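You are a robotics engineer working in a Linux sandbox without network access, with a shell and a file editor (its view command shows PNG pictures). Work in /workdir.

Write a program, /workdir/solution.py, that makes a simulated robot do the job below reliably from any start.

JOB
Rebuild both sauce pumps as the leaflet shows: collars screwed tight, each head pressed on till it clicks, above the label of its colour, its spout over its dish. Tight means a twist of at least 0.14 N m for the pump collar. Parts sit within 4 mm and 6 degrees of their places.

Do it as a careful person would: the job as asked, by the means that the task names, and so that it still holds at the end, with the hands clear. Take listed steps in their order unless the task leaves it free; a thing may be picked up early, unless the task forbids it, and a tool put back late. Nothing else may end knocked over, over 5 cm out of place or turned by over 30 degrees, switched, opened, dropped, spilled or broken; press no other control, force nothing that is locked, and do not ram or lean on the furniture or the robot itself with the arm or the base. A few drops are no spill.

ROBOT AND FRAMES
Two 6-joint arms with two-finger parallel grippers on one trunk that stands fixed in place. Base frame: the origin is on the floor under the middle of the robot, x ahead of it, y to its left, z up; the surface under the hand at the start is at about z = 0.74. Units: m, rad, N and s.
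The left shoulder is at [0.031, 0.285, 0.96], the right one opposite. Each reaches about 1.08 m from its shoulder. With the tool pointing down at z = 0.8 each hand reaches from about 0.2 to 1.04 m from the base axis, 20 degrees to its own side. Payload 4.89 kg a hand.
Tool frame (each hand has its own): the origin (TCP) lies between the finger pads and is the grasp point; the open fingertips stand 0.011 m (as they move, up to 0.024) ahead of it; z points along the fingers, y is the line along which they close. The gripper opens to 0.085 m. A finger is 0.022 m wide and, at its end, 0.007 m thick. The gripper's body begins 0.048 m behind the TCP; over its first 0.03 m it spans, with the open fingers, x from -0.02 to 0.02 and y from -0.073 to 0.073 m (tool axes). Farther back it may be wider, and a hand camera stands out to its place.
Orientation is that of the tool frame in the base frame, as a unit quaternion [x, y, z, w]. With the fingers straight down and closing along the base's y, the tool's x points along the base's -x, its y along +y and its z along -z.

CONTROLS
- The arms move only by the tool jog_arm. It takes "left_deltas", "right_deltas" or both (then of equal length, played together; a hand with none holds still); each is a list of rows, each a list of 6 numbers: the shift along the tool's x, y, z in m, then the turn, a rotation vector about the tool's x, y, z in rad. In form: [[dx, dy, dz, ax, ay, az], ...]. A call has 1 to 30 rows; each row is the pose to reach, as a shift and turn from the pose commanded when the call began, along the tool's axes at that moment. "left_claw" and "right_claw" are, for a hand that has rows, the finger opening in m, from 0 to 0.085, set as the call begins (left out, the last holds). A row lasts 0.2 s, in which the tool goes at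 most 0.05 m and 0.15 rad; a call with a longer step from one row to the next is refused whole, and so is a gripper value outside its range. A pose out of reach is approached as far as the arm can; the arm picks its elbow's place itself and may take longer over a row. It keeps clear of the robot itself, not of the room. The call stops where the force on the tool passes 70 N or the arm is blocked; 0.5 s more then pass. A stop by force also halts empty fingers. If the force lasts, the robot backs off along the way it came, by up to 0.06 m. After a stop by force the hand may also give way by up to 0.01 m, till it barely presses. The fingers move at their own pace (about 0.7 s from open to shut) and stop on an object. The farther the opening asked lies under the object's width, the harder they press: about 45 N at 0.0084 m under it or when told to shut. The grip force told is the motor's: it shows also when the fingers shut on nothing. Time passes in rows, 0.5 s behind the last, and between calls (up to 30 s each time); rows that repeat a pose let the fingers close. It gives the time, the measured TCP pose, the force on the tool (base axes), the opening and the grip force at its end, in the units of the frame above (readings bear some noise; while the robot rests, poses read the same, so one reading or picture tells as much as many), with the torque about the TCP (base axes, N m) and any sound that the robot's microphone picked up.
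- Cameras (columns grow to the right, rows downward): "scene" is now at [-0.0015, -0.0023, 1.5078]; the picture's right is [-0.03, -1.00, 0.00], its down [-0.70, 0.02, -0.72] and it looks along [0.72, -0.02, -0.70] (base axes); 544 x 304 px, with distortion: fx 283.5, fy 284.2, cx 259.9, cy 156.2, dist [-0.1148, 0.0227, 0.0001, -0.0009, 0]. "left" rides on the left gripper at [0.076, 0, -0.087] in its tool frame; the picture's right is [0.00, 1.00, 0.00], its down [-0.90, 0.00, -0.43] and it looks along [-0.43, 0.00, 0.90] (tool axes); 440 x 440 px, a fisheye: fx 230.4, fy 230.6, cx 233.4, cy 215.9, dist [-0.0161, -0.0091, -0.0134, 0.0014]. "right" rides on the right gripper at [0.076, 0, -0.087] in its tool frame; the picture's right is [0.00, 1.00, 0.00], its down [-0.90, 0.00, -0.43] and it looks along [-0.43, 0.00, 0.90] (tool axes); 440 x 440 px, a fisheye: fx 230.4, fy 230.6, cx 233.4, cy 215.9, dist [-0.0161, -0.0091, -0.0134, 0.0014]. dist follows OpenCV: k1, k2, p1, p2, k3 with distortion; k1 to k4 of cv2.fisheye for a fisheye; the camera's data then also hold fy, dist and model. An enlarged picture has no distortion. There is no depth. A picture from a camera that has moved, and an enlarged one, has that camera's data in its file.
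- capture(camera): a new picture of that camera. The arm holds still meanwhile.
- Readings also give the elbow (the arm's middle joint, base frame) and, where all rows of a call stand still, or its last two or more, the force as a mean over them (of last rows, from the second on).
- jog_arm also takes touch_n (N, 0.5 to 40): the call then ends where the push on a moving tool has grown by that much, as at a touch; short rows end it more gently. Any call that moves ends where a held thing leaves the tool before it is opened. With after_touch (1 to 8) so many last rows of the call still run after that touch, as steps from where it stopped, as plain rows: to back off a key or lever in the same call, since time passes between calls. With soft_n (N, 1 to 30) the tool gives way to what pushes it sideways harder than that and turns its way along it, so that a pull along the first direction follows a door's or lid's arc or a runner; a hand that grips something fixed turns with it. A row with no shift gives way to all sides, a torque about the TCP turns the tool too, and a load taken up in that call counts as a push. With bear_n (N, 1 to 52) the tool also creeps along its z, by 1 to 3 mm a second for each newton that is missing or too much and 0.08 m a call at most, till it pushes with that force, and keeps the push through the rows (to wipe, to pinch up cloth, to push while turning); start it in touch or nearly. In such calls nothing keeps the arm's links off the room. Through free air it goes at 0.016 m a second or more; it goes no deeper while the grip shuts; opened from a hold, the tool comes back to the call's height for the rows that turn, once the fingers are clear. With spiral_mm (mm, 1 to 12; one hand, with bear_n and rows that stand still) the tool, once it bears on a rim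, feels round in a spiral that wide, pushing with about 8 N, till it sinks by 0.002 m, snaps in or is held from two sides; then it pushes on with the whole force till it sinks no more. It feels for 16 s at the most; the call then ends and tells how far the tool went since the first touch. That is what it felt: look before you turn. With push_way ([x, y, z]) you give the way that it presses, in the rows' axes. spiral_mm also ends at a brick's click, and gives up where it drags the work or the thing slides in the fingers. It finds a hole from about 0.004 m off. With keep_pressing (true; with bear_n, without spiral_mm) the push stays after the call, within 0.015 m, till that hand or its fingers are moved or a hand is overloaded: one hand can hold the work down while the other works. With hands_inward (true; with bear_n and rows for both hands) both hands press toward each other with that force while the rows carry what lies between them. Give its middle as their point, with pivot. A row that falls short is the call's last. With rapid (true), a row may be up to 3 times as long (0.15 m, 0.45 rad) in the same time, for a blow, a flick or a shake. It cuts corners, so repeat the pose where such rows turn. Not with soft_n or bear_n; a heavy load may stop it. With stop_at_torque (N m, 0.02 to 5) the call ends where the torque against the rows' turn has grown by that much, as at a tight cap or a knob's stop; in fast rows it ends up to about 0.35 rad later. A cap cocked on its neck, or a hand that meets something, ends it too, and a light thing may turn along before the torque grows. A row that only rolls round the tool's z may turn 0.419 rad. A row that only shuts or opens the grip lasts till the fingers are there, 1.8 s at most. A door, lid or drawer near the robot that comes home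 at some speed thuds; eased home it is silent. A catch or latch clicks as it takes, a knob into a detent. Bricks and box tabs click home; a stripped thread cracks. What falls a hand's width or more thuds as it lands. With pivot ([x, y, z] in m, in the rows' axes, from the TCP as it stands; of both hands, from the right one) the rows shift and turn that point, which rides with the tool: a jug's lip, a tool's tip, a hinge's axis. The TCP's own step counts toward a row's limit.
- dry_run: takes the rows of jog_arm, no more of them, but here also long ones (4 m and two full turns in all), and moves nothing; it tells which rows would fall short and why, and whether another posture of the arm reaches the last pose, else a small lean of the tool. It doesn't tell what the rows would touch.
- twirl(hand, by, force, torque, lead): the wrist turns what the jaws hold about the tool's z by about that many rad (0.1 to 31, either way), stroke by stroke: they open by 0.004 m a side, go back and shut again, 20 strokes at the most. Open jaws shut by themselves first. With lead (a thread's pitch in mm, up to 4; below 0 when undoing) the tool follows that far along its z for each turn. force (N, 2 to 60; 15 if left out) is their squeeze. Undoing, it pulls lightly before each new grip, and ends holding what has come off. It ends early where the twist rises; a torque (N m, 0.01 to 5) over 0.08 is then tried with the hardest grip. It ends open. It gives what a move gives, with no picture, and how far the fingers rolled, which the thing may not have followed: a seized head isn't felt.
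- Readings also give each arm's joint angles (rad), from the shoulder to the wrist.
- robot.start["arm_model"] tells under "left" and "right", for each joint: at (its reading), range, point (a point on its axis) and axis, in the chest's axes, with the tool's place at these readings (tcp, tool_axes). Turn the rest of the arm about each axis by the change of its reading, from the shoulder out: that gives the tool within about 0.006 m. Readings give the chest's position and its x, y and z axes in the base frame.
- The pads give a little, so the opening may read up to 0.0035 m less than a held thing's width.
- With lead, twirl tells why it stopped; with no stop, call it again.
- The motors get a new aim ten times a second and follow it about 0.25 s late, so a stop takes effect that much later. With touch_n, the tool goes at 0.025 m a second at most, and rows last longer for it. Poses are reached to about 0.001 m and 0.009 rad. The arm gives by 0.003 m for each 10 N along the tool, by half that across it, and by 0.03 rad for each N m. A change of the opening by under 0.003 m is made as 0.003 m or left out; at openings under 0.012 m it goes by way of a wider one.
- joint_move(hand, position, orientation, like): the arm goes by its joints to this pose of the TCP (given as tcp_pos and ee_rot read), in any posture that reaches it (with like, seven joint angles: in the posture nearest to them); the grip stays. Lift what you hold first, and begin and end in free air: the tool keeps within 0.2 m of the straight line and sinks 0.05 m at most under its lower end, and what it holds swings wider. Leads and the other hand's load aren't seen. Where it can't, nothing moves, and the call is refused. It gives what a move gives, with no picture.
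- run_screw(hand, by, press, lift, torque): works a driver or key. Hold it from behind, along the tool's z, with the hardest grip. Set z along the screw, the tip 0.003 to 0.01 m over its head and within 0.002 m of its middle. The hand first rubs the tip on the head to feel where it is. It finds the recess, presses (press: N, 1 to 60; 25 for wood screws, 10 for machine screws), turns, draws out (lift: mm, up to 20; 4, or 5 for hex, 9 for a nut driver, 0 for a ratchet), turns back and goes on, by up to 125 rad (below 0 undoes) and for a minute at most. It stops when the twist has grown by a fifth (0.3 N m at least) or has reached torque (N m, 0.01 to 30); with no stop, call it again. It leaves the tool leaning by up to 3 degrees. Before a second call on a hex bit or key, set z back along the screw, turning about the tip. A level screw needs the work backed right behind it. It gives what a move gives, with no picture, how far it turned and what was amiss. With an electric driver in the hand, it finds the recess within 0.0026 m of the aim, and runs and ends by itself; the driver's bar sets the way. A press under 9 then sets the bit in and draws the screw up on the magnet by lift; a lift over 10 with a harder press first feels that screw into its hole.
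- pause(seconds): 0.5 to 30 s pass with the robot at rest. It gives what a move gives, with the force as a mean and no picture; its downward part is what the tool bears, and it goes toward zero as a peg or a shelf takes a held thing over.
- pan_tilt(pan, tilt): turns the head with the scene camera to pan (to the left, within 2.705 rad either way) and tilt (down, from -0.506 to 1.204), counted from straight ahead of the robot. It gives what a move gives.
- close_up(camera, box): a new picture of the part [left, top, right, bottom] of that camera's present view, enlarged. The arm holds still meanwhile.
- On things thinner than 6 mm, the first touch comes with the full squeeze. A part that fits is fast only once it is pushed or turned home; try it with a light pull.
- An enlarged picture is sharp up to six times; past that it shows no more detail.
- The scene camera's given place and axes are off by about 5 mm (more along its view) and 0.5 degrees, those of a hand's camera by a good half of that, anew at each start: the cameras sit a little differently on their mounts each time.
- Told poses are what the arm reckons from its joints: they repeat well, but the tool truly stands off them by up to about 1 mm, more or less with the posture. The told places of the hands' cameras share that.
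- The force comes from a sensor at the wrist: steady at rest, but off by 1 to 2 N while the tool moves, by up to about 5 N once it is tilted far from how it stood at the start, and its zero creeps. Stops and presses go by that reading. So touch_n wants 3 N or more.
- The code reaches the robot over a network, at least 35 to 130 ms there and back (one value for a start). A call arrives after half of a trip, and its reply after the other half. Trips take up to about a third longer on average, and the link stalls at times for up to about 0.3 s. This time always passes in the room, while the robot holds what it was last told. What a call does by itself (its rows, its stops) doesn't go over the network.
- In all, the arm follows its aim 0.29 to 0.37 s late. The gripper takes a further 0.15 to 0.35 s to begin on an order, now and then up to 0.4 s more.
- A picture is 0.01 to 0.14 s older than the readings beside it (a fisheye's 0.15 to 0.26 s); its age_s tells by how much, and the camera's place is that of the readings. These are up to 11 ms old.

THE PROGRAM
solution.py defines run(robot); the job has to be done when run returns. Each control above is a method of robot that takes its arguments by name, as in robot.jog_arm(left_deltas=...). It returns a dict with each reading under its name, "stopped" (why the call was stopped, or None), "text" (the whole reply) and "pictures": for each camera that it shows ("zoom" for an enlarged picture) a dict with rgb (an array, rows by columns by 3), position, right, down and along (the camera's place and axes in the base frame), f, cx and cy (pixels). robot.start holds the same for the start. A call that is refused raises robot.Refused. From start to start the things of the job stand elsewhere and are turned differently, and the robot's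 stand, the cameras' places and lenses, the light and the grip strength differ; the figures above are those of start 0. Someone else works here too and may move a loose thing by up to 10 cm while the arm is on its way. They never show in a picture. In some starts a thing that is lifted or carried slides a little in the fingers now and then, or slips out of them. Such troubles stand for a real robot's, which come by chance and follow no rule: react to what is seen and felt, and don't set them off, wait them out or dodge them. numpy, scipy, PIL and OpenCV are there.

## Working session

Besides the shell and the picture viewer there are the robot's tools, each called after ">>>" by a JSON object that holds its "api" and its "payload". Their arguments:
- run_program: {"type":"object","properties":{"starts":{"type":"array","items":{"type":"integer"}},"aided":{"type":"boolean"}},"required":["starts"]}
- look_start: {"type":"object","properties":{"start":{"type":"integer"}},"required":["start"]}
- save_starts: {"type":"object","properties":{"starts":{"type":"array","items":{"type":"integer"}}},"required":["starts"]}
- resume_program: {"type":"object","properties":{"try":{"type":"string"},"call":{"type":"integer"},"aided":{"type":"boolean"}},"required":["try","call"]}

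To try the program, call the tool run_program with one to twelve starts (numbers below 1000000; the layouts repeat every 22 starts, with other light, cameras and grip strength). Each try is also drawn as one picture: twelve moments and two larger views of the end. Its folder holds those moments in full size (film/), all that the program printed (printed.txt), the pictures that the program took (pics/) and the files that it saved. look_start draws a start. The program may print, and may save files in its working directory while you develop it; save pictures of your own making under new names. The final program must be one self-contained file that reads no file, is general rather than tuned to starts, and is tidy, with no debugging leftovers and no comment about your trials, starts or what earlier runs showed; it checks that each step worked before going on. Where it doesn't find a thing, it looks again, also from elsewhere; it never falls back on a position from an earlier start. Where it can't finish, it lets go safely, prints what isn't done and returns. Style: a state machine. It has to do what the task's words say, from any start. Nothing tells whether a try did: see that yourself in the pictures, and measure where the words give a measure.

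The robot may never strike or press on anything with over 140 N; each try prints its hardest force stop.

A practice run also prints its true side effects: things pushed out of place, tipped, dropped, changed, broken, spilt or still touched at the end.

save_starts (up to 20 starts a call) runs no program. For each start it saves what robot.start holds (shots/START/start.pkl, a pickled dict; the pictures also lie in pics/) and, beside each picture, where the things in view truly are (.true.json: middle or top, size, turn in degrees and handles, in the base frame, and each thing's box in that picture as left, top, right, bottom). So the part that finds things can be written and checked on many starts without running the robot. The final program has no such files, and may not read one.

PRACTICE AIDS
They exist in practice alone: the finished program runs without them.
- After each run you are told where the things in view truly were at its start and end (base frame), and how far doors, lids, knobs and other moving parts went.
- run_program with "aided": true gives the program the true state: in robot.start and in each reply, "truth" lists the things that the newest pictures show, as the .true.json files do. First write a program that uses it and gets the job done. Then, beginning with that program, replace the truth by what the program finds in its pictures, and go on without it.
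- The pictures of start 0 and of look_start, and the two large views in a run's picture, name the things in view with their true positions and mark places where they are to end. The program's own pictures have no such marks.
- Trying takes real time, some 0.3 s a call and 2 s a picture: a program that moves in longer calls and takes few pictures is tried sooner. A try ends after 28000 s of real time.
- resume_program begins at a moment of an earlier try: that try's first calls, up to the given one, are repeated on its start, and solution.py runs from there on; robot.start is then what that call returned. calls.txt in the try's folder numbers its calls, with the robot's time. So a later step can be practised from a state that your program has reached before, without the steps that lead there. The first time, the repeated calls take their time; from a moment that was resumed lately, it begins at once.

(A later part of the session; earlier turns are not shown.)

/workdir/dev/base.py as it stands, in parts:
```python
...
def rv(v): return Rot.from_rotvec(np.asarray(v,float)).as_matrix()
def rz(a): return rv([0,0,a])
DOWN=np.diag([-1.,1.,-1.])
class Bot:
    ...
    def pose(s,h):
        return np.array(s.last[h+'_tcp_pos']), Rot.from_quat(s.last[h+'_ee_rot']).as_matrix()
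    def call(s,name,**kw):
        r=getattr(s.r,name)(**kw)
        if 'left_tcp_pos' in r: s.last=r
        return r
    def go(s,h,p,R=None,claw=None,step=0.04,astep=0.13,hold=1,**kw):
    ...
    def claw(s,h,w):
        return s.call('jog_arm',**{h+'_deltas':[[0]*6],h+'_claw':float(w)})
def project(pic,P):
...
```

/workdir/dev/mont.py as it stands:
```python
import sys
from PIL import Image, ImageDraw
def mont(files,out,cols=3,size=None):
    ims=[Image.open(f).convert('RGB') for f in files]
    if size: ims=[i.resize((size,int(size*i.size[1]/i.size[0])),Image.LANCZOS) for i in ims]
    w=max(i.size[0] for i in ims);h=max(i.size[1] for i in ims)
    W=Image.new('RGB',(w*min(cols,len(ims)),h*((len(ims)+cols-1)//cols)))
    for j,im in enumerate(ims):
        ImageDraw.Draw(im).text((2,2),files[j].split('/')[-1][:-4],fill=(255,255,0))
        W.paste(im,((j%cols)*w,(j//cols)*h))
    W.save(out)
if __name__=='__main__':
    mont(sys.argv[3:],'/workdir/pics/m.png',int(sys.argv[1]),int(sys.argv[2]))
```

>>> {"api": "run_program", "payload": {"starts": [1], "aided": true}}

```text
start 1: the program ran to its end; ended at 89 s after 61 calls; force stops 0; side effects: twin lid garlic is still touched; picture: runs/005_start1/film.png
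truly, at the start (base frame, m): twin pump stand middle [0.802, -0.141, 0.792], turned -85.0 degrees; pump lid middle [0.864, 0.089, 0.753], turned 79.0 degrees; pump barrel middle [0.997, 0.254, 0.801], turned 33.0 degrees; valve ball middle [0.925, 0.272, 0.748], turned -168.0 degrees; pump spring middle [0.741, 0.199, 0.773], turned -4.0 degrees; pump piston middle [0.635, 0.171, 0.784], turned -14.0 degrees; drip dish middle [0.632, -0.178, 0.748], turned -28.0 degrees; pump lid middle [0.897, -0.375, 0.753], turned 24.0 degrees; pump barrel middle [1.027, -0.426, 0.801], turned -20.0 degrees; valve ball middle [0.793, -0.335, 0.748], turned -150.0 degrees; pump spring middle [0.843, -0.58, 0.765], turned 130.0 degrees; pump piston middle [0.706, -0.582, 0.785], turned 141.0 degrees; drip dish middle [0.629, 0.018, 0.748], turned -167.0 degrees; pump collar middle [0.88, 0.344, 0.748], turned 131.0 degrees; cream pump head middle [0.725, 0.347, 0.763], turned -154.0 degrees; pump collar middle [0.712, -0.342, 0.748], turned -177.0 degrees
truly, at the end (base frame, m): twin pump stand middle [0.802, -0.141, 0.792], turned -85.0 degrees; pump lid middle [0.6, 0.035, 1.034], turned 90.0 degrees; pump barrel middle [0.997, 0.254, 0.801], turned 33.0 degrees; valve ball middle [0.925, 0.272, 0.748], turned -168.0 degrees; pump spring middle [0.741, 0.199, 0.773], turned -4.0 degrees; pump piston middle [0.635, 0.171, 0.784], turned -14.0 degrees; drip dish middle [0.632, -0.178, 0.748], turned -28.0 degrees; pump lid middle [0.897, -0.375, 0.753], turned 24.0 degrees; pump barrel middle [1.027, -0.426, 0.801], turned -20.0 degrees; valve ball middle [0.793, -0.335, 0.748], turned -150.0 degrees; pump spring middle [0.843, -0.58, 0.765], turned 130.0 degrees; pump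 piston middle [0.706, -0.582, 0.785], turned 141.0 degrees; drip dish middle [0.629, 0.018, 0.748], turned -167.0 degrees; pump collar middle [0.88, 0.344, 0.748], turned 131.0 degrees; cream pump head middle [0.725, 0.347, 0.763], turned -154.0 degrees; pump collar middle [0.712, -0.342, 0.748], turned -177.0 degrees
stand [-0.0002 -0.0001  0.0001] None
stand [-0.0004 -0.0006 -0.0004] None
stand [ 0.0005  0.0001 -0.0008] None
stand [-0.0002 -0.0003  0.0001] None
stand [-0.0003  0.0003  0.0003] None
stand [-0.0004  0.0001  0.0002] None
stand [ 0.0003  0.0002 -0.0001] None
stand [-0.0001  0.      0.    ] None
stand [ 0.0008  0.     -0.0009] None
ring [-0.0004  0.0007 -0.0002] None
well [ 0.0002  0.0008 -0.0002] None
well [0.0006 0.0001 0.    ] None
lid [ 0.0002 -0.0004  0.0001] None
lid [-0.0003  0.0001 -0.0001] None
time_s: 73.8
left_tcp_pos: [0.8638, 0.089, 0.7756]
left_ee_rot: [-0.635, 0.773, 0.002, 0.001]
left_contact_force: [-0.2, 0.1, 0.4]
left_mean force: [-0.11, -0.02, 0.78]
left_wrist_torque: [-0.03, -0.07, 0.0]
left_grip_width: 0.0479
left_gripper_force: 46.0
left_joint angles: [0.237, 1.14, 0.0, 0.74, 1.88, 1.574, 1.613]
left_elbow: [0.4342, 0.3229, 1.1372]
right_tcp_pos: [0.6001, -0.4486, 1.0516]
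right_ee_rot: [0.003, 1.0, -0.001, -0.002]
right_contact_force: [-1.4, 0.1, 0.9]
right_mean force: [-1.26, 0.2, 0.77]
right_wrist_torque: [-0.02, -0.22, -0.01]
right_grip_width: 0.0853
right_gripper_force: 0.1
right_joint angles: [-0.302, 0.103, 0.0, 1.696, 1.794, 1.574, -0.295]
right_elbow: [0.104, -0.4257, 1.383]
left joints allow a turn about the tool's z of: [4.538, -1.396]
chest position: [0.0001, 0.0, 0.9601]
chest axes: [[1.0, 0.0, 0.0], [0.0, 1.0, 0.0], [0.0, 0.0, 1.0]]
head pan, tilt: [-0.094, 0.761]
time_s: 79.0
left_tcp_pos: [0.6001, 0.0502, 1.0493]
left_ee_rot: [0.001, 1.0, 0.001, 0.0]
left_contact_force: [0.1, -0.2, -0.9]
left_wrist_torque: [0.04, 0.0, 0.01]
left_grip_width: 0.0479
left_gripper_force: 46.4
left_joint angles: [0.394, 0.372, 0.0, 1.365, 1.735, 1.571, 0.393]
left_elbow: [0.2001, 0.354, 1.356]
right_tcp_pos: [0.6001, -0.4486, 1.0515]
right_ee_rot: [0.003, 1.0, -0.001, -0.002]
right_contact_force: [-1.1, -0.1, 0.5]
right_wrist_torque: [-0.01, -0.18, -0.02]
right_grip_width: 0.0853
right_gripper_force: 0.0
right_joint angles: [-0.302, 0.103, 0.0, 1.696, 1.794, 1.574, -0.295]
right_elbow: [0.104, -0.4257, 1.383]
left joints allow a turn about the tool's z of: [3.316, -2.618]
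chest position: [0.0001, -0.0001, 0.9601]
chest axes: [[1.0, 0.0, -0.0001], [0.0, 1.0, 0.0001], [0.0001, -0.0001, 1.0]]
head pan, tilt: [-0.094, 0.761]
lidside [0.0014 0.0002 0.0001] None
```

```bash
cd /workdir; ls runs/005_start1/; Z=($(ls runs/005_start1/pics/*zoom.png)); python3 dev/mont.py 4 0 ${Z[0]} ${Z[2]} ${Z[8]} ${Z[9]} ${Z[10]} ${Z[11]} ${Z[12]} ${Z[14]} ${Z[15]} ${Z[16]} ${Z[17]} ${Z[18]}
```

```text
calls.txt
ex2.pkl
film
film.png
pics
printed.txt
solution.py
```

View /workdir/pics/m.png

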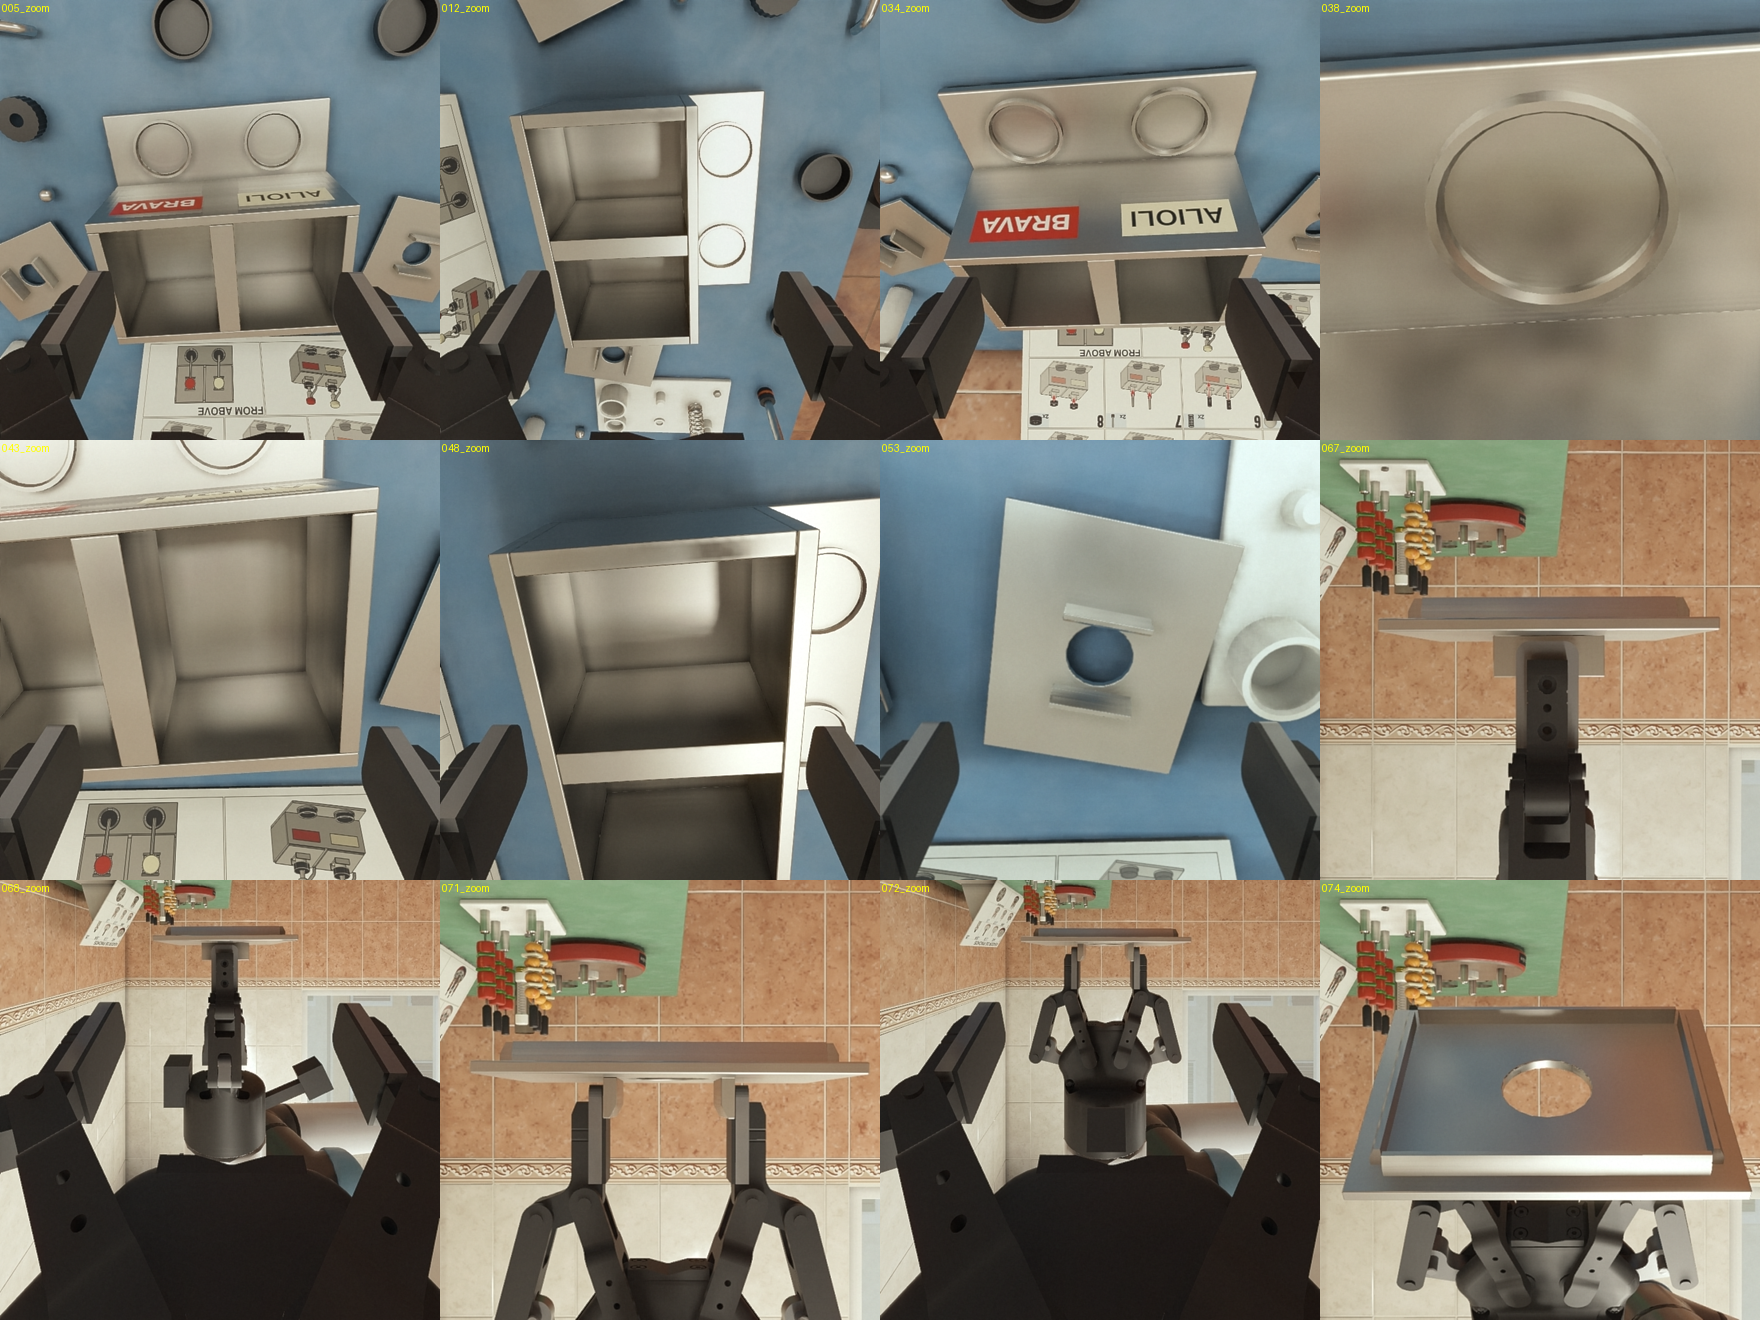

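```bash
cd /workdir; cat > dev/ortho.py <<'EOF'
import sys; sys.path.insert(0,'/workdir/dev')
from base import *
def ortho(pic,o,ex,ey,xr,yr,res,grid=0.01):
    xs=np.arange(xr[0],xr[1],res); ys=np.arange(yr[1],yr[0],-res)
    X,Y=np.meshgrid(xs,ys)
    P=np.array(o)+X[...,None]*np.array(ex)+Y[...,None]*np.array(ey)
    u=project(pic,P).astype(np.float32)
    im=cv2.remap(np.ascontiguousarray(pic['rgb']),u[...,0],u[...,1],cv2.INTER_CUBIC)
    ov=im.copy()
    for k in range(int(np.ceil(xr[0]/grid)),int(xr[1]/grid)+1):
        c=int(round((k*grid-xr[0])/res)); cv2.line(ov,(c,0),(c,len(ys)),(255,255,0) if k%5==0 else (0,255,255),1)
    for k in range(int(np.ceil(yr[0]/grid)),int(yr[1]/grid)+1):
        c=int(round((yr[1]-k*grid)/res)); cv2.line(ov,(0,c),(len(xs),c),(255,255,0) if k%5==0 else (0,255,255),1)
    im=cv2.addWeighted(im,0.78,ov,0.22,0)
    for k in range(int(np.ceil(xr[0]/grid)),int(xr[1]/grid)+1):
        if k%2==0: cv2.putText(im,str(int(round(k*grid*1000))),(int((k*grid-xr[0])/res)-8,10),0,0.33,(255,0,0),1)
    for k in range(int(np.ceil(yr[0]/grid)),int(yr[1]/grid)+1):
        if k%2==0: cv2.putText(im,str(int(round(k*grid*1000))),(0,int((yr[1]-k*grid)/res)+3),0,0.33,(255,0,0),1)
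    return im
def save(ims,name='/workdir/pics/m.png',cols=None):
    cols=cols or len(ims)
    h=max(i.shape[0] for i in ims); w=max(i.shape[1] for i in ims)
    W=np.zeros((h*((len(ims)+cols-1)//cols),w*cols,3),np.uint8)
    for j,i in enumerate(ims): W[(j//cols)*h:(j//cols)*h+i.shape[0],(j%cols)*w:(j%cols)*w+i.shape[1]]=i
    cv2.imwrite(name,W[...,::-1])
import json
def load(f):
    p=json.load(open(f[:-4]+'.json')); p={k:(np.array(v) if isinstance(v,list) else v) for k,v in p.items()}
    p['rgb']=cv2.imread(f)[...,::-1].copy(); return p
EOF
python3 - <<'EOF'
import sys; sys.path.insert(0,'/workdir/dev')
from ortho import *
D=pickle.load(open('runs/005_start1/ex2.pkl','rb'))
R=rz(math.radians(-85)); c=np.array([0.802,-0.141,0.74])
a=ortho(D[0],c+[0,0,.105],R[:,0],R[:,1],(-.125,.125),(-.115,.115),0.00045)
b=ortho(D[0],c+[0,0,.006],R[:,0],R[:,1],(-.125,.125),(-.115,.115),0.00045)
cc=ortho(D[8],c+R[:,1]*-0.027,R[:,0],[0,0,1],(-.125,.125),(-.01,.115),0.00045)
R=rz(math.radians(79)); c=np.array([0.864,0.089,0.74])
d=ortho(D[12],c+[0,0,.011],R[:,0],R[:,1],(-.07,.07),(-.07,.07),0.00028)
e=ortho(D[14],[0.6,0.05-0.024,1.0493],[1,0,0],[0,0,1],(-.07,.07),(-.05,.02),0.00025)
f=ortho(D[16],[0.6,0.05-0.018,1.0493],[1,0,0],[0,0,1],(-.07,.07),(-.05,.06),0.00025)
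save([a,b,cc,d,e,f],cols=3)
EOF
```

```text
(no output)
```

View /workdir/pics/m.png

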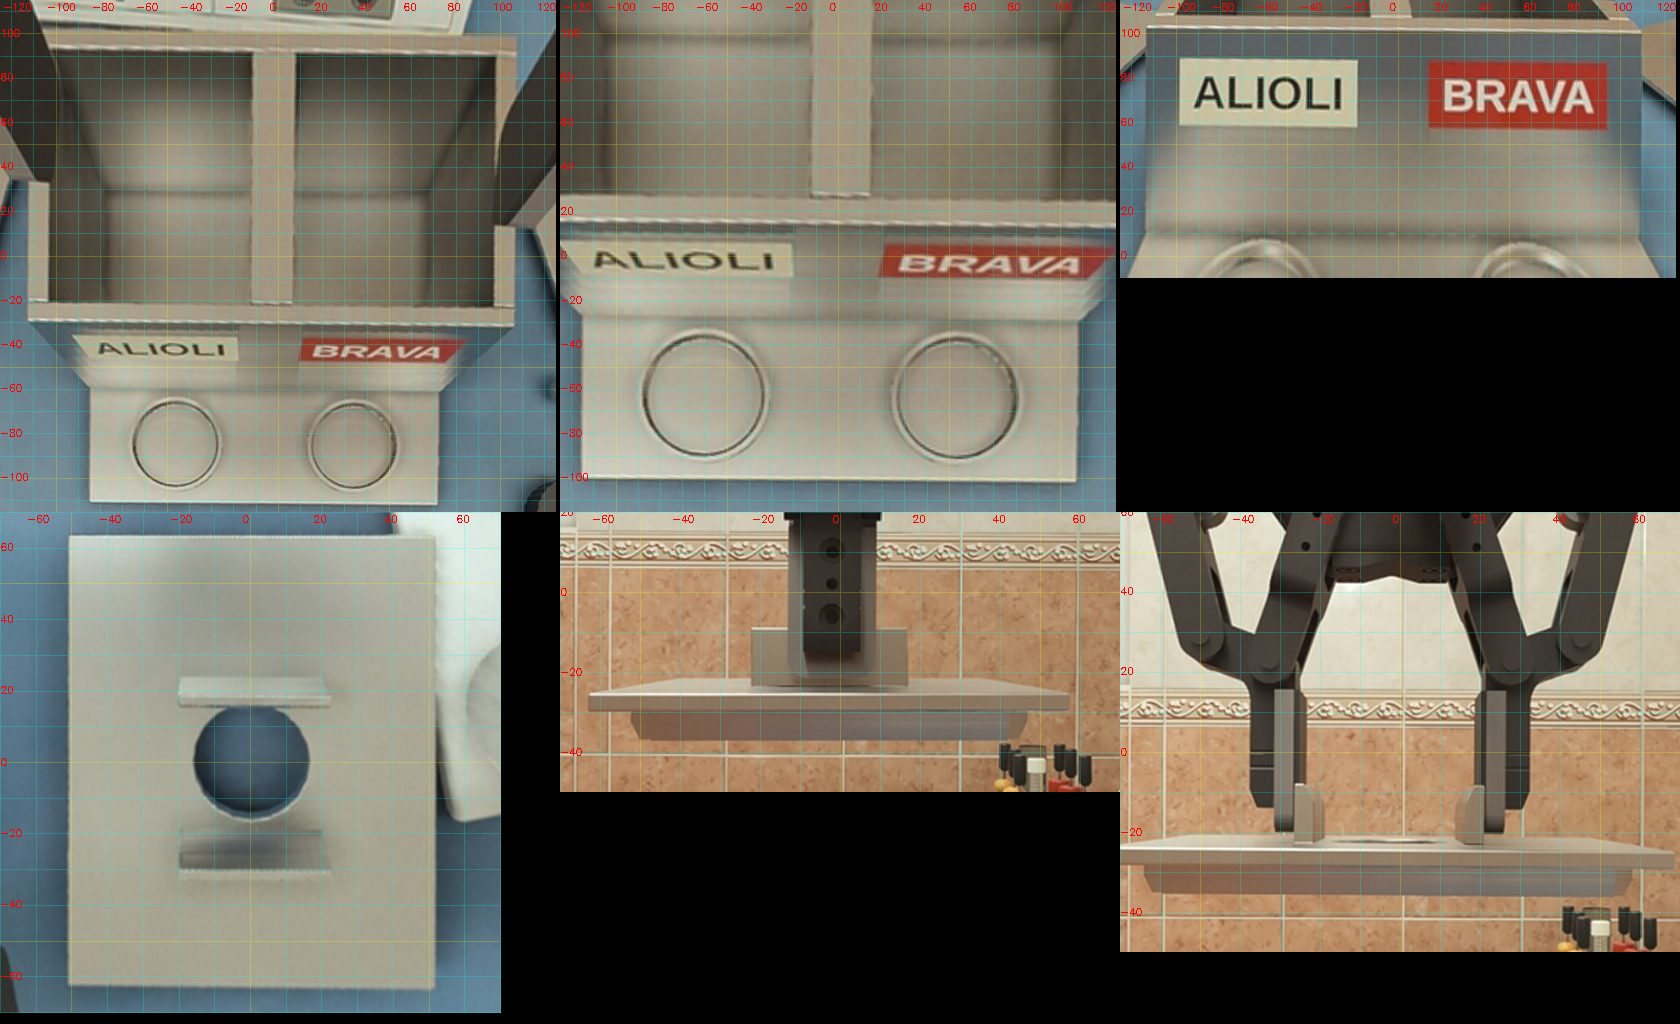

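```bash
cd /workdir; cat > dev/ex3.py <<'EOF'
def run(robot):
    b=Bot(robot)
    T=robot.start['truth']
    def get(n,side): return [t for t in T if t['name']==n and t['centre'][1]*side>0][0]
    out=[]
    def zoom(h,P,rad,name):
        pic=dict(robot.start['pictures'][h])
        if h!='scene':
            p,R=b.pose(h)
            pic.update(position=p+R@np.array([0.076,0,-0.087]),right=R[:,1],down=R@np.array([-0.9031,0,-0.4294]),along=R@np.array([-0.4294,0,0.9031]))
        dist=np.linalg.norm(pic['position']-P)
        u=project(pic,P); w=rad/dist*pic['f']
        box=[max(0,float(u[0]-w)),max(0,float(u[1]-w)),float(u[0]+w),float(u[1]+w)]
        r=robot.close_up(camera=h,box=box)
        z=r['pictures']['zoom']; z['name']=name; z['hand']=h; z['box']=box; z['last']={k:v for k,v in b.last.items() if k not in('pictures',)}; z['truth']=r.get('truth')
        out.append(z)
    R=rz(math.pi/2)@rv([0,-(math.pi/2-math.radians(25.4)),0])@DOWN
    ax=R@np.array([-0.4294,0,0.9031])
    P=np.array([0.55,0.05,1.03])
    b.go('left',[0.55,0.4,1.05],DOWN)
    b.go('right',P-ax*0.26-R@np.array([0.076,0,-0.087]),R)
    for name,dz,yawoff,rad,top in [('pump piston',0.045,0,0.06,0.045),('pump spring',0.025,0,0.04,0.025),('cream pump head',0.03,0,0.08,0.02),('pump collar',0.018,0,0.035,0.018),('drip dish',0.016,0,0.035,0.016),('pump barrel',0.062,0,0.075,0.06)]:
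        t=get(name,1); c=np.array(t['centre']); yaw=math.radians(t['yaw']) if 'head' in name or 'barrel' in name else 0
        R=rz(yaw)@DOWN
        if 'head' in name:
            c=c+rz(yaw)@np.array([0,0.042,0]); R=rz(yaw+math.pi/2)@DOWN
        if 'barrel' in name:
            R=rv([0,-0.3,0])@rz(0)@DOWN
        g=c+[0,0,dz]
        b.go('left',[g[0]-0.03*('barrel' in name),g[1],0.93],R,claw=0.065 if 'dish' in name or 'collar' in name or 'head' in name else 0.05)
        r=b.go('left',g,R,step=0.02)
        print(name,g,b.pose('left')[0])
        zoom('left',c,rad,name+' pre')
        r=b.claw('left',0.0); print(r['left_grip_width'],r['left_gripper_force'])
        g2=b.pose('left')[0]
        b.go('left',[g[0]-0.05*('barrel' in name),g[1],1.0],R)
        Q=P+[0,0,dz]
        b.go('left',Q,R if 'barrel' in name else DOWN)
        zoom('right',P,rad,name+' side')
        zoom('left',P,rad,name+' held')
        b.go('left',Q+[0,0.03,0.0],rv([-0.9,0,0])@(R if 'barrel' in name else DOWN))
        zoom('right',Q+[0,0.03,0]+rv([-0.9,0,0])@np.array([0,0,-dz]),rad,name+' under')
        b.go('left',[g[0]-0.05*('barrel' in name),g[1],1.0],R)
        b.go('left',g2+[0,0,0.02],R)
        b.go('left',g2+[0,0,0.0005],R,step=0.01)
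        b.claw('left',0.065)
        b.go('left',[g[0]-0.03*('barrel' in name),g[1],0.93],R)
    pickle.dump(out,open('ex3.pkl','wb'))
EOF
cat dev/base.py dev/ex3.py > solution.py
```

```text
(no output)
```

>>> {"api": "run_program", "payload": {"starts": [1], "aided": true}}

```text
start 1: the program ran to its end; ended at 148 s after 92 calls; force stops 0; side effects: none; picture: runs/006_start1/film.png
truly, at the start (base frame, m): twin pump stand middle [0.802, -0.141, 0.792], turned -85.0 degrees; pump lid middle [0.864, 0.089, 0.753], turned 79.0 degrees; pump barrel middle [0.997, 0.254, 0.801], turned 33.0 degrees; valve ball middle [0.925, 0.272, 0.748], turned -168.0 degrees; pump spring middle [0.741, 0.199, 0.773], turned -4.0 degrees; pump piston middle [0.635, 0.171, 0.784], turned -14.0 degrees; drip dish middle [0.632, -0.178, 0.748], turned -28.0 degrees; pump lid middle [0.897, -0.375, 0.753], turned 24.0 degrees; pump barrel middle [1.027, -0.426, 0.801], turned -20.0 degrees; valve ball middle [0.793, -0.335, 0.748], turned -150.0 degrees; pump spring middle [0.843, -0.58, 0.765], turned 130.0 degrees; pump piston middle [0.706, -0.582, 0.785], turned 141.0 degrees; drip dish middle [0.629, 0.018, 0.748], turned -167.0 degrees; pump collar middle [0.88, 0.344, 0.748], turned 131.0 degrees; cream pump head middle [0.725, 0.347, 0.763], turned -154.0 degrees; pump collar middle [0.712, -0.342, 0.748], turned -177.0 degrees
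truly, at the end (base frame, m): twin pump stand middle [0.802, -0.141, 0.792], turned -85.0 degrees; pump lid middle [0.864, 0.089, 0.753], turned 79.0 degrees; pump barrel middle [0.996, 0.254, 0.801], turned 33.0 degrees; valve ball middle [0.925, 0.272, 0.748], turned -168.0 degrees; pump spring middle [0.741, 0.199, 0.773], turned -5.0 degrees; pump piston middle [0.634, 0.172, 0.785], turned -13.0 degrees; drip dish middle [0.632, -0.178, 0.748], turned -28.0 degrees; pump lid middle [0.897, -0.375, 0.753], turned 24.0 degrees; pump barrel middle [1.027, -0.426, 0.801], turned -20.0 degrees; valve ball middle [0.793, -0.335, 0.748], turned -150.0 degrees; pump spring middle [0.843, -0.58, 0.765], turned 130.0 degrees; pump piston middle [0.706, -0.582, 0.785], turned 141.0 degrees; drip dish middle [0.629, 0.019, 0.748], turned -168.0 degrees; pump collar middle [0.88, 0.344, 0.748], turned 131.0 degrees; cream pump head middle [0.724, 0.347, 0.761], turned -154.0 degrees; pump collar middle [0.712, -0.342, 0.748], turned -177.0 degrees
pump piston [0.635 0.171 0.829] [0.6355 0.1715 0.8287]
0.0115 47.0
pump spring [0.741 0.199 0.798] [0.7403 0.1995 0.7985]
0.0223 46.6
cream pump head [0.74341159 0.30925065 0.793     ] [0.7439 0.3095 0.7931]
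0.0396 46.8
pump collar [0.88  0.344 0.766] [0.8803 0.3443 0.7659]
0.0418 46.6
drip dish [0.629 0.018 0.764] [0.6283 0.0186 0.7638]
0.0518 47.0
pump barrel [0.997 0.254 0.863] [0.9972 0.2543 0.8625]
0.0295 46.5
```

```bash
cd /workdir; python3 - <<'EOF'
import sys; sys.path.insert(0,'/workdir/dev')
from ortho import *
D=pickle.load(open('runs/006_start1/ex3.pkl','rb'))
ims=[]
for d in D:
    if 'side' in d['name']:
        r={'pump piston':.055,'pump spring':.035,'cream pump head':.07,'pump collar':.03,'drip dish':.03,'pump barrel':.07}[d['name'][:-5]]
        p=np.array(d['last']['left_tcp_pos']); print(d['name'],p,[t for t in d['truth'] if t['centre'][2]>0.9])
        ox=0.04 if 'head' in d['name'] else 0
        ims.append(ortho(d,[0.55,0.05,1.03],[1,0,0],[0,0,1],(-r+ox*0,r+ox*0),(-r,r),r/220))
for d in D:
    if 'under' in d['name']: ims.append(d['rgb'][::-1,::-1])
save(ims,cols=4)
EOF
```

```text
pump piston side [0.5504 0.0499 1.0742] [{'name': 'pump piston', 'centre': [0.55, 0.05, 1.03], 'size': [0.023, 0.023, 0.089], 'yaw': -14.0, 'tilt': 0, 'foot_top_z': [0.985, 1.075]}]
pump spring side [0.5495 0.051  1.0555] [{'name': 'pump spring', 'centre': [0.55, 0.051, 1.03], 'size': [0.023, 0.023, 0.05], 'yaw': -5.0, 'tilt': 1, 'foot_top_z': [1.004, 1.055]}]
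cream pump head side [0.5488 0.0518 1.0604] [{'name': 'cream pump head', 'centre': [0.507, 0.052, 1.029], 'size': [0.04, 0.124, 0.046], 'yaw': -91.0, 'tilt': 1, 'foot_top_z': [1.005, 1.053]}]
pump collar side [0.5494 0.0495 1.0474] [{'name': 'pump collar', 'centre': [0.549, 0.05, 1.03], 'size': [0.042, 0.042, 0.017], 'yaw': 131.0, 'tilt': 0, 'foot_top_z': [1.021, 1.038]}]
drip dish side [0.5498 0.0497 1.0456] [{'name': 'drip dish', 'centre': [0.551, 0.05, 1.03], 'size': [0.052, 0.05, 0.017], 'yaw': -167.0, 'tilt': 0, 'foot_top_z': [1.021, 1.038]}]
pump barrel side [0.5502 0.0494 1.0922] [{'name': 'pump barrel', 'centre': [0.55, 0.049, 1.03], 'size': [0.036, 0.036, 0.122], 'yaw': 33.0, 'tilt': 1, 'foot_top_z': [0.969, 1.092]}]
```

View /workdir/pics/m.png

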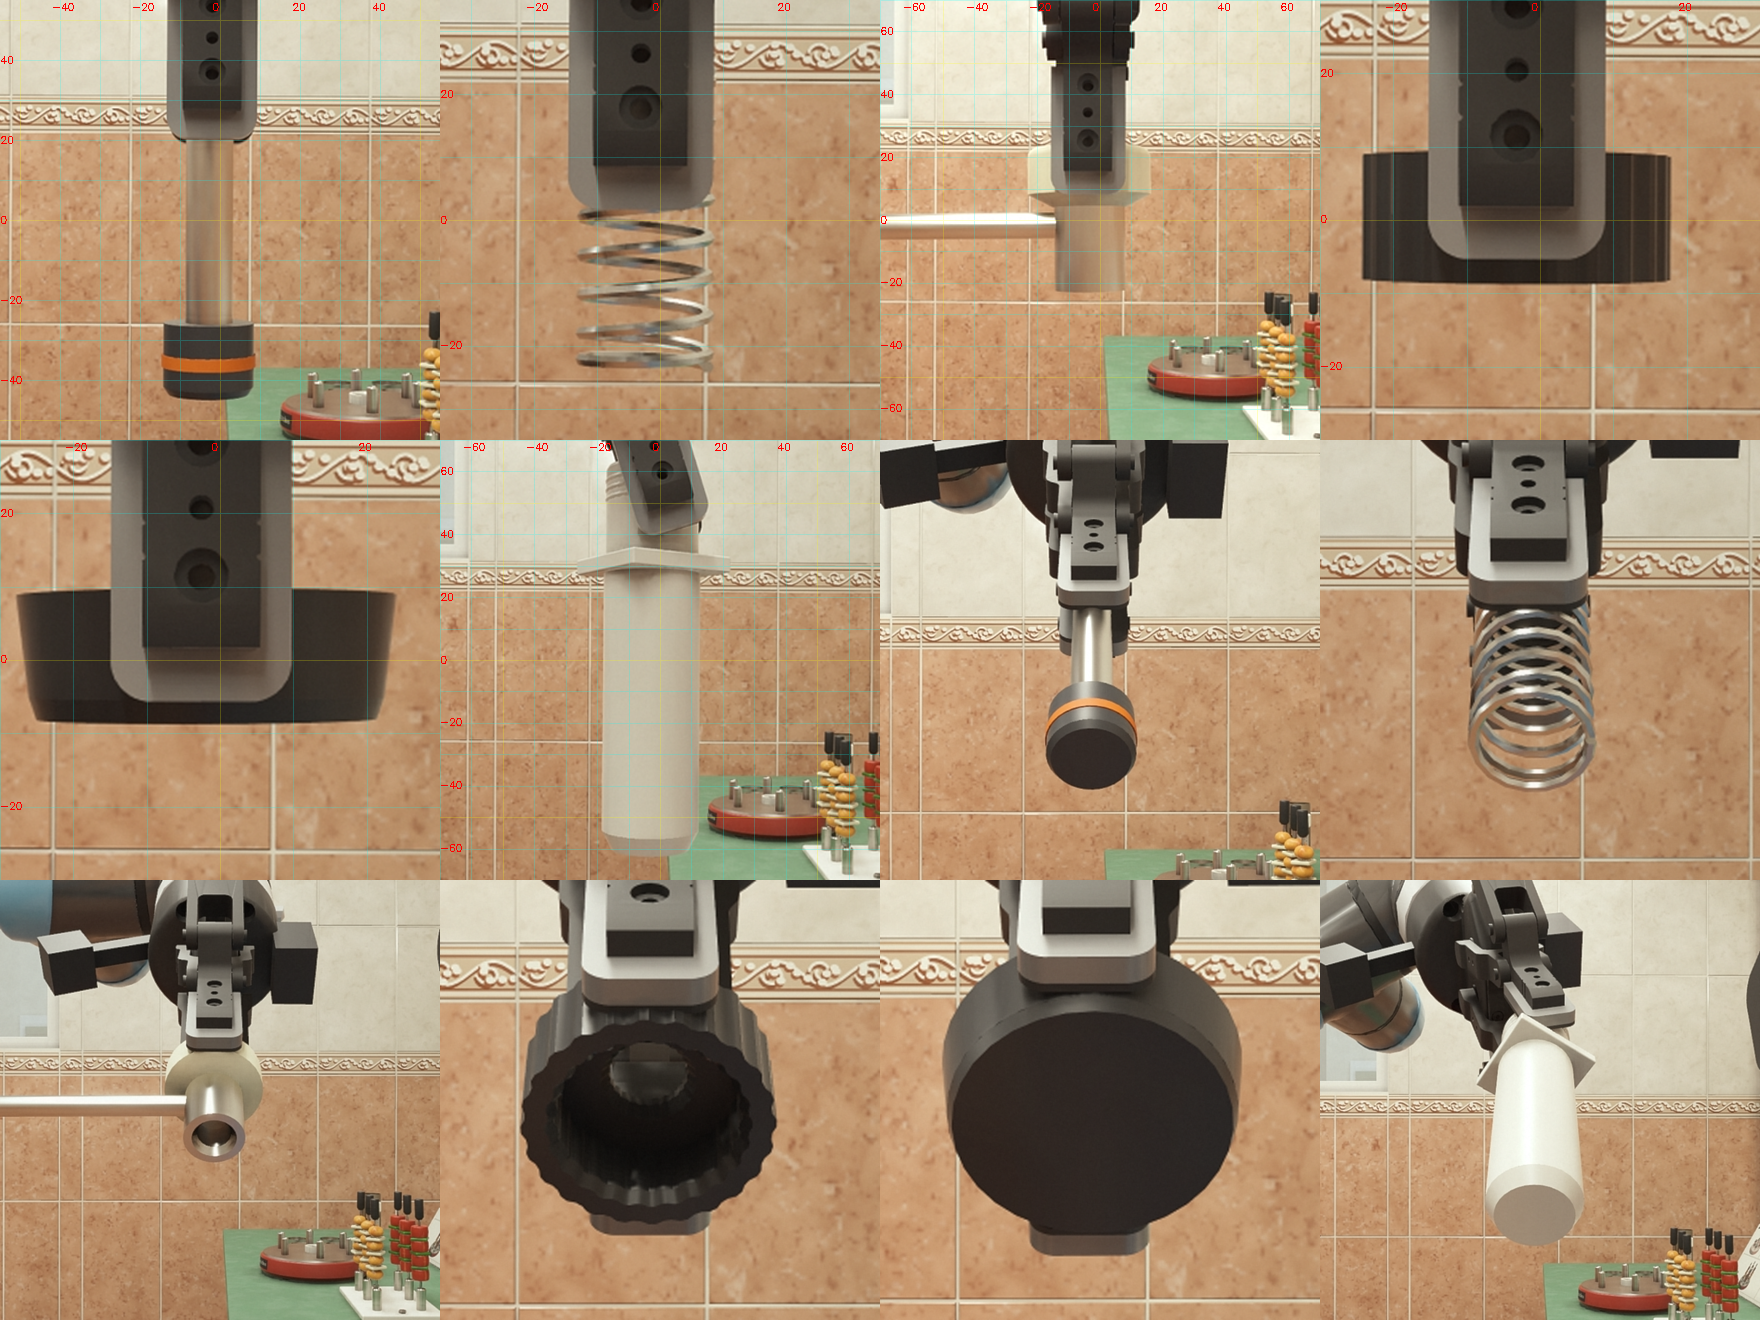

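```bash
cd /workdir
cat > dev/ex4.py <<'EOF'
def run(robot):
    b=Bot(robot); h='right'
    T=robot.start['truth']
    T.append({'name':'red pump head','centre':[0.627,-0.37,0.763],'yaw':172})
    def get(n,side=-1): return [t for t in T if t['name']==n and t['centre'][1]*side>0][0]
    def st(tag,r=None):
        r=r or b.last
        extra=[l for l in r['text'].split('\n') if not l.startswith(('left','right_','chest','head pan','time','right joints'))]
        print(tag,r['time_s'],r[h+'_tcp_pos'],r[h+'_contact_force'],r[h+'_wrist_torque'],r[h+'_grip_width'],r[h+'_gripper_force'],r['stopped'],extra)
    S=get('twin pump stand'); SR=rz(math.radians(-85.4)); So=np.array([*S['centre'][:2],0.74])
    def sp(x,y,z): return So+SR@np.array([x,y,z])
    def shot(P,rad=0.05):
        pic=dict(robot.start['pictures']['scene'])
        u=project(pic,P); w=rad/np.linalg.norm(pic['position']-P)*pic['f']
        r=robot.close_up(camera='scene',box=[float(u[0]-w*1.8),float(u[1]-w),float(u[0]+w*1.8),float(u[1]+w)])
        for t in r['truth']:
            if np.linalg.norm((np.array(t['centre'])-So)[:2])<0.14: print('    ',t['name'],np.round(SR.T@(np.array(t['centre'])-So),4),t['yaw'],t['tilt'],{k:v for k,v in t.items() if k not in('name','centre','yaw','tilt','size','box')})
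    def pick(g,R,op,w=0.0,hi=0.95):
        b.go(h,[g[0],g[1],hi],R,claw=op); b.go(h,g+[0,0,0.02],R); b.go(h,g,R,step=0.01); b.claw(h,w); st('grip'); 
        e=b.pose(h)[0]-g
        b.go(h,[g[0],g[1],hi],R); return e
    def put(g,R,op,above,touch=6,hi=0.95,extra=0.003):
        b.go(h,[g[0],g[1],hi],R); b.go(h,g+[0,0,above],R); b.go(h,g+[0,0,above],R); st('above')
        r=b.go(h,g-[0,0,extra],R,step=0.005,touch_n=touch); st('down want %s'%np.round(g,4))
        if op is not None:
            b.claw(h,op); st('open'); b.go(h,[g[0],g[1],hi],R)
    b.go('left',[0.5,0.5,1.1],DOWN)
    R0=rz(math.radians(4.6))@DOWN
    c=np.array(get('drip dish')['centre']); pick(c+[0,0,0.019],DOWN,0.07)
    Rt=rv([0,-0.15,0])@R0
    put(sp(0.056,-0.063,0.008+0.027),R0,0.06,0.015)
    t=get('pump lid'); c=np.array(t['centre']); pick(c+[0,0,0.023],rz(math.radians(t['yaw']))@DOWN,0.065)
    put(sp(0.056,0.038,0.105-0.008+0.036),rz(math.radians(94.6))@DOWN,0.06,0.02)
    shot(sp(0.056,0.0,0.07),0.1)
    t=get('pump barrel'); c=np.array(t['centre']); R=rz(math.radians(t['yaw']))@rv([0,-0.5,0])@DOWN
    pick(c+[0,0,0.058],R,0.05,hi=0.92)
    b.go(h,[0.9,-0.35,1.0],R)
    put(sp(0.056,0.038,0.1085-0.092+0.119),rz(math.radians(4.6))@rv([0,-0.5,0])@DOWN,0.045,0.10,hi=1.0)
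    shot(sp(0.056,0.038,0.12))
    c=np.array(get('valve ball')['centre']); pick(np.r_[c[:2],0.74+0.0255],DOWN,0.035)
    put(sp(0.056,0.038,0.1385+0.026),R0,0.025,0.01,extra=0)
    c=np.array(get('pump spring')['centre']); pick(c+[0,0,0.035],DOWN,0.04,w=0.02)
    put(sp(0.056,0.038,0.1385+0.026),R0,0.032,0.045,hi=1.0,extra=0)
    shot(sp(0.056,0.038,0.12))
    c=np.array(get('pump piston')['centre']); pick(c+[0,0,0.05],DOWN,0.04,hi=1.0)
    put(sp(0.056,0.038,0.1385+0.045),R0,0.022,0.06,hi=1.0,extra=0)
    shot(sp(0.056,0.038,0.14))
    c=np.array(get('pump collar')['centre']); pick(c+[0,0,0.018],DOWN,0.06)
    put(sp(0.056,0.038,0.1385-0.012+0.026),R0,None,0.07,hi=1.0,extra=0)
    shot(sp(0.056,0.038,0.14))
    for i in range(3):
        r=b.call('twirl',hand=h,by=12,force=15,torque=0.25,lead=3); st('twirl',r)
        shot(sp(0.056,0.038,0.14))
        if 'rose' in r['text'] or r['stopped']: break
    b.claw(h,0.06); b.go(h,b.pose(h)[0]+[0,0,0.1])
    t=get('red pump head'); c=np.array(t['centre'])+rz(math.radians(172))@np.array([0,0.042,0.03]); 
    pick(c,rz(math.radians(172-90))@DOWN,0.06,hi=1.0)
    R=rz(math.radians(-85.4-90))@DOWN
    b.go(h,b.pose(h)[0],rz(math.radians(-40))@DOWN)
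    put(sp(0.056,0.038,0.1385+0.04),R,None,0.07,hi=1.0,touch=4)
    for i in range(14):
        b.call('jog_arm',right_deltas=[[0,0,0.003,0,0,0]]*3); st('press')
        if b.last['right_contact_force'][2]>50: break
    shot(sp(0.056,0.038,0.14))
    b.claw(h,0.06); st('open'); b.go(h,b.pose(h)[0]+[0,0,0.1])
    shot(sp(0.056,0.0,0.1),0.12)
EOF
cat dev/base.py dev/ex4.py > solution.py
```

```text
(no output)
```

>>> {"api": "run_program", "payload": {"starts": [1], "aided": true}}

```text
start 1: the program ran to its end; ended at 273 s after 116 calls; force stops 0; side effects: none; picture: runs/007_start1/film.png
truly, at the start (base frame, m): twin pump stand middle [0.802, -0.141, 0.792], turned -85.0 degrees; pump lid middle [0.864, 0.089, 0.753], turned 79.0 degrees; pump barrel middle [0.997, 0.254, 0.801], turned 33.0 degrees; valve ball middle [0.925, 0.272, 0.748], turned -168.0 degrees; pump spring middle [0.741, 0.199, 0.773], turned -4.0 degrees; pump piston middle [0.635, 0.171, 0.784], turned -14.0 degrees; drip dish middle [0.632, -0.178, 0.748], turned -28.0 degrees; pump lid middle [0.897, -0.375, 0.753], turned 24.0 degrees; pump barrel middle [1.027, -0.426, 0.801], turned -20.0 degrees; valve ball middle [0.793, -0.335, 0.748], turned -150.0 degrees; pump spring middle [0.843, -0.58, 0.765], turned 130.0 degrees; pump piston middle [0.706, -0.582, 0.785], turned 141.0 degrees; drip dish middle [0.629, 0.018, 0.748], turned -167.0 degrees; pump collar middle [0.88, 0.344, 0.748], turned 131.0 degrees; cream pump head middle [0.725, 0.347, 0.763], turned -154.0 degrees; pump collar middle [0.712, -0.342, 0.748], turned -177.0 degrees
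truly, at the end (base frame, m): twin pump stand middle [0.802, -0.141, 0.792], turned -85.0 degrees; pump lid middle [0.864, 0.089, 0.753], turned 79.0 degrees; pump barrel middle [0.997, 0.254, 0.801], turned 33.0 degrees; valve ball middle [0.925, 0.272, 0.748], turned -168.0 degrees; pump spring middle [0.741, 0.199, 0.773], turned -4.0 degrees; pump piston middle [0.635, 0.171, 0.784], turned -14.0 degrees; drip dish middle [0.742, -0.203, 0.76], turned -24.0 degrees; pump lid middle [0.844, -0.194, 0.851], turned 94.0 degrees; pump barrel middle [0.844, -0.193, 0.822], turned 4.0 degrees; valve ball middle [0.845, -0.193, 0.775], turned -173.0 degrees; pump spring middle [0.844, -0.192, 0.81], turned 151.0 degrees; pump piston middle [0.844, -0.193, 0.88], turned 140.0 degrees; drip dish middle [0.629, 0.018, 0.748], turned -167.0 degrees; pump collar middle [0.88, 0.344, 0.748], turned 131.0 degrees; cream pump head middle [0.725, 0.347, 0.763], turned -154.0 degrees; pump collar middle [0.844, -0.193, 0.879], turned 8.0 degrees

press 253.7 [0.8387, -0.2038, 0.9776] [-2.9, -0.4, 15.0] [0.07, -0.19, -0.01] 0.0396 46.7 None []
press 255.1 [0.8389, -0.2038, 0.9776] [-3.8, -0.4, 18.8] [0.06, -0.17, 0.0] 0.0396 47.1 None []
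press 256.4 [0.839, -0.2036, 0.9776] [-4.4, -0.5, 24.0] [0.11, -0.11, 0.01] 0.0396 46.6 None []
press 257.7 [0.839, -0.2041, 0.9775] [-4.9, 0.4, 29.1] [0.2, -0.03, 0.02] 0.0396 46.7 None []
press 259.1 [0.8391, -0.2038, 0.9775] [-5.3, -0.5, 34.5] [0.2, 0.0, 0.02] 0.0396 47.2 None []
press 260.4 [0.8392, -0.204, 0.9769] [-3.9, -1.9, 37.9] [0.19, -0.08, 0.0] 0.0396 46.9 None []
press 261.7 [0.8381, -0.2061, 0.9726] [-7.8, -7.2, 38.5] [0.01, -0.15, 0.01] 0.04 47.0 None []
press 263.1 [0.8382, -0.2067, 0.9701] [-8.0, -6.7, 38.7] [0.13, -0.04, 0.06] 0.04 46.2 None []
press 264.4 [0.8389, -0.2075, 0.9671] [-7.6, -7.7, 38.8] [0.0, -0.04, 0.05] 0.0403 46.9 None []
press 265.7 [0.8383, -0.2042, 0.9575] [-7.8, -2.1, 25.9] [0.49, -0.19, 0.11] 0.0403 46.7 None []
press 267.1 [0.8384, -0.2042, 0.9573] [-8.9, -2.4, 30.6] [0.64, -0.16, 0.15] 0.0403 47.0 None []
press 268.4 [0.8381, -0.204, 0.9571] [-9.8, -2.6, 35.3] [0.74, -0.13, 0.18] 0.0403 46.7 None []
     twin pump stand [0.    0.    0.052] -85.0 0 {'foot_top_z': [0.74, 0.845]}
     drip dish [ 0.057  -0.0648  0.02  ] -24.0 0 {'foot_top_z': [0.752, 0.769]}
     pump lid [0.0562 0.0376 0.111 ] 94.0 0 {'foot_top_z': [0.838, 0.864]}
     pump barrel [0.0592 0.0374 0.085 ] 3.0 10 {'foot_top_z': [0.762, 0.889]}
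     valve ball [0.0661 0.0358 0.039 ] -151.0 26 {'foot_top_z': [0.767, 0.791]}
     pump spring [0.0611 0.0362 0.074 ] 151.0 10 {'foot_top_z': [0.786, 0.841]}
     pump piston [0.0493 0.0392 0.142 ] 143.0 11 {'foot_top_z': [0.835, 0.929]}
     pump collar [0.0503 0.0391 0.141 ] 7.0 10 {'foot_top_z': [0.869, 0.894]}
open 271.1 [0.8391, -0.2044, 0.9577] [-1.3, 0.5, 0.9] [-0.08, -0.21, -0.02] 0.0608 0.0 None []
     twin pump stand [0.    0.    0.052] -85.0 0 {'foot_top_z': [0.74, 0.845]}
     drip dish [ 0.057  -0.0648  0.02  ] -24.0 0 {'foot_top_z': [0.752, 0.769]}
     pump lid [0.0562 0.0376 0.111 ] 94.0 0 {'foot_top_z': [0.838, 0.864]}
     pump barrel [0.0552 0.0377 0.082 ] 4.0 0 {'foot_top_z': [0.761, 0.883]}
     valve ball [0.0553 0.0387 0.035 ] -173.0 12 {'foot_top_z': [0.765, 0.785]}
     pump spring [0.0542 0.0378 0.07  ] 151.0 0 {'foot_top_z': [0.785, 0.835]}
     pump piston [0.0552 0.0377 0.14  ] 140.0 1 {'foot_top_z': [0.835, 0.925]}
     pump collar [0.0552 0.0377 0.139 ] 8.0 0 {'foot_top_z': [0.87, 0.887]}
```

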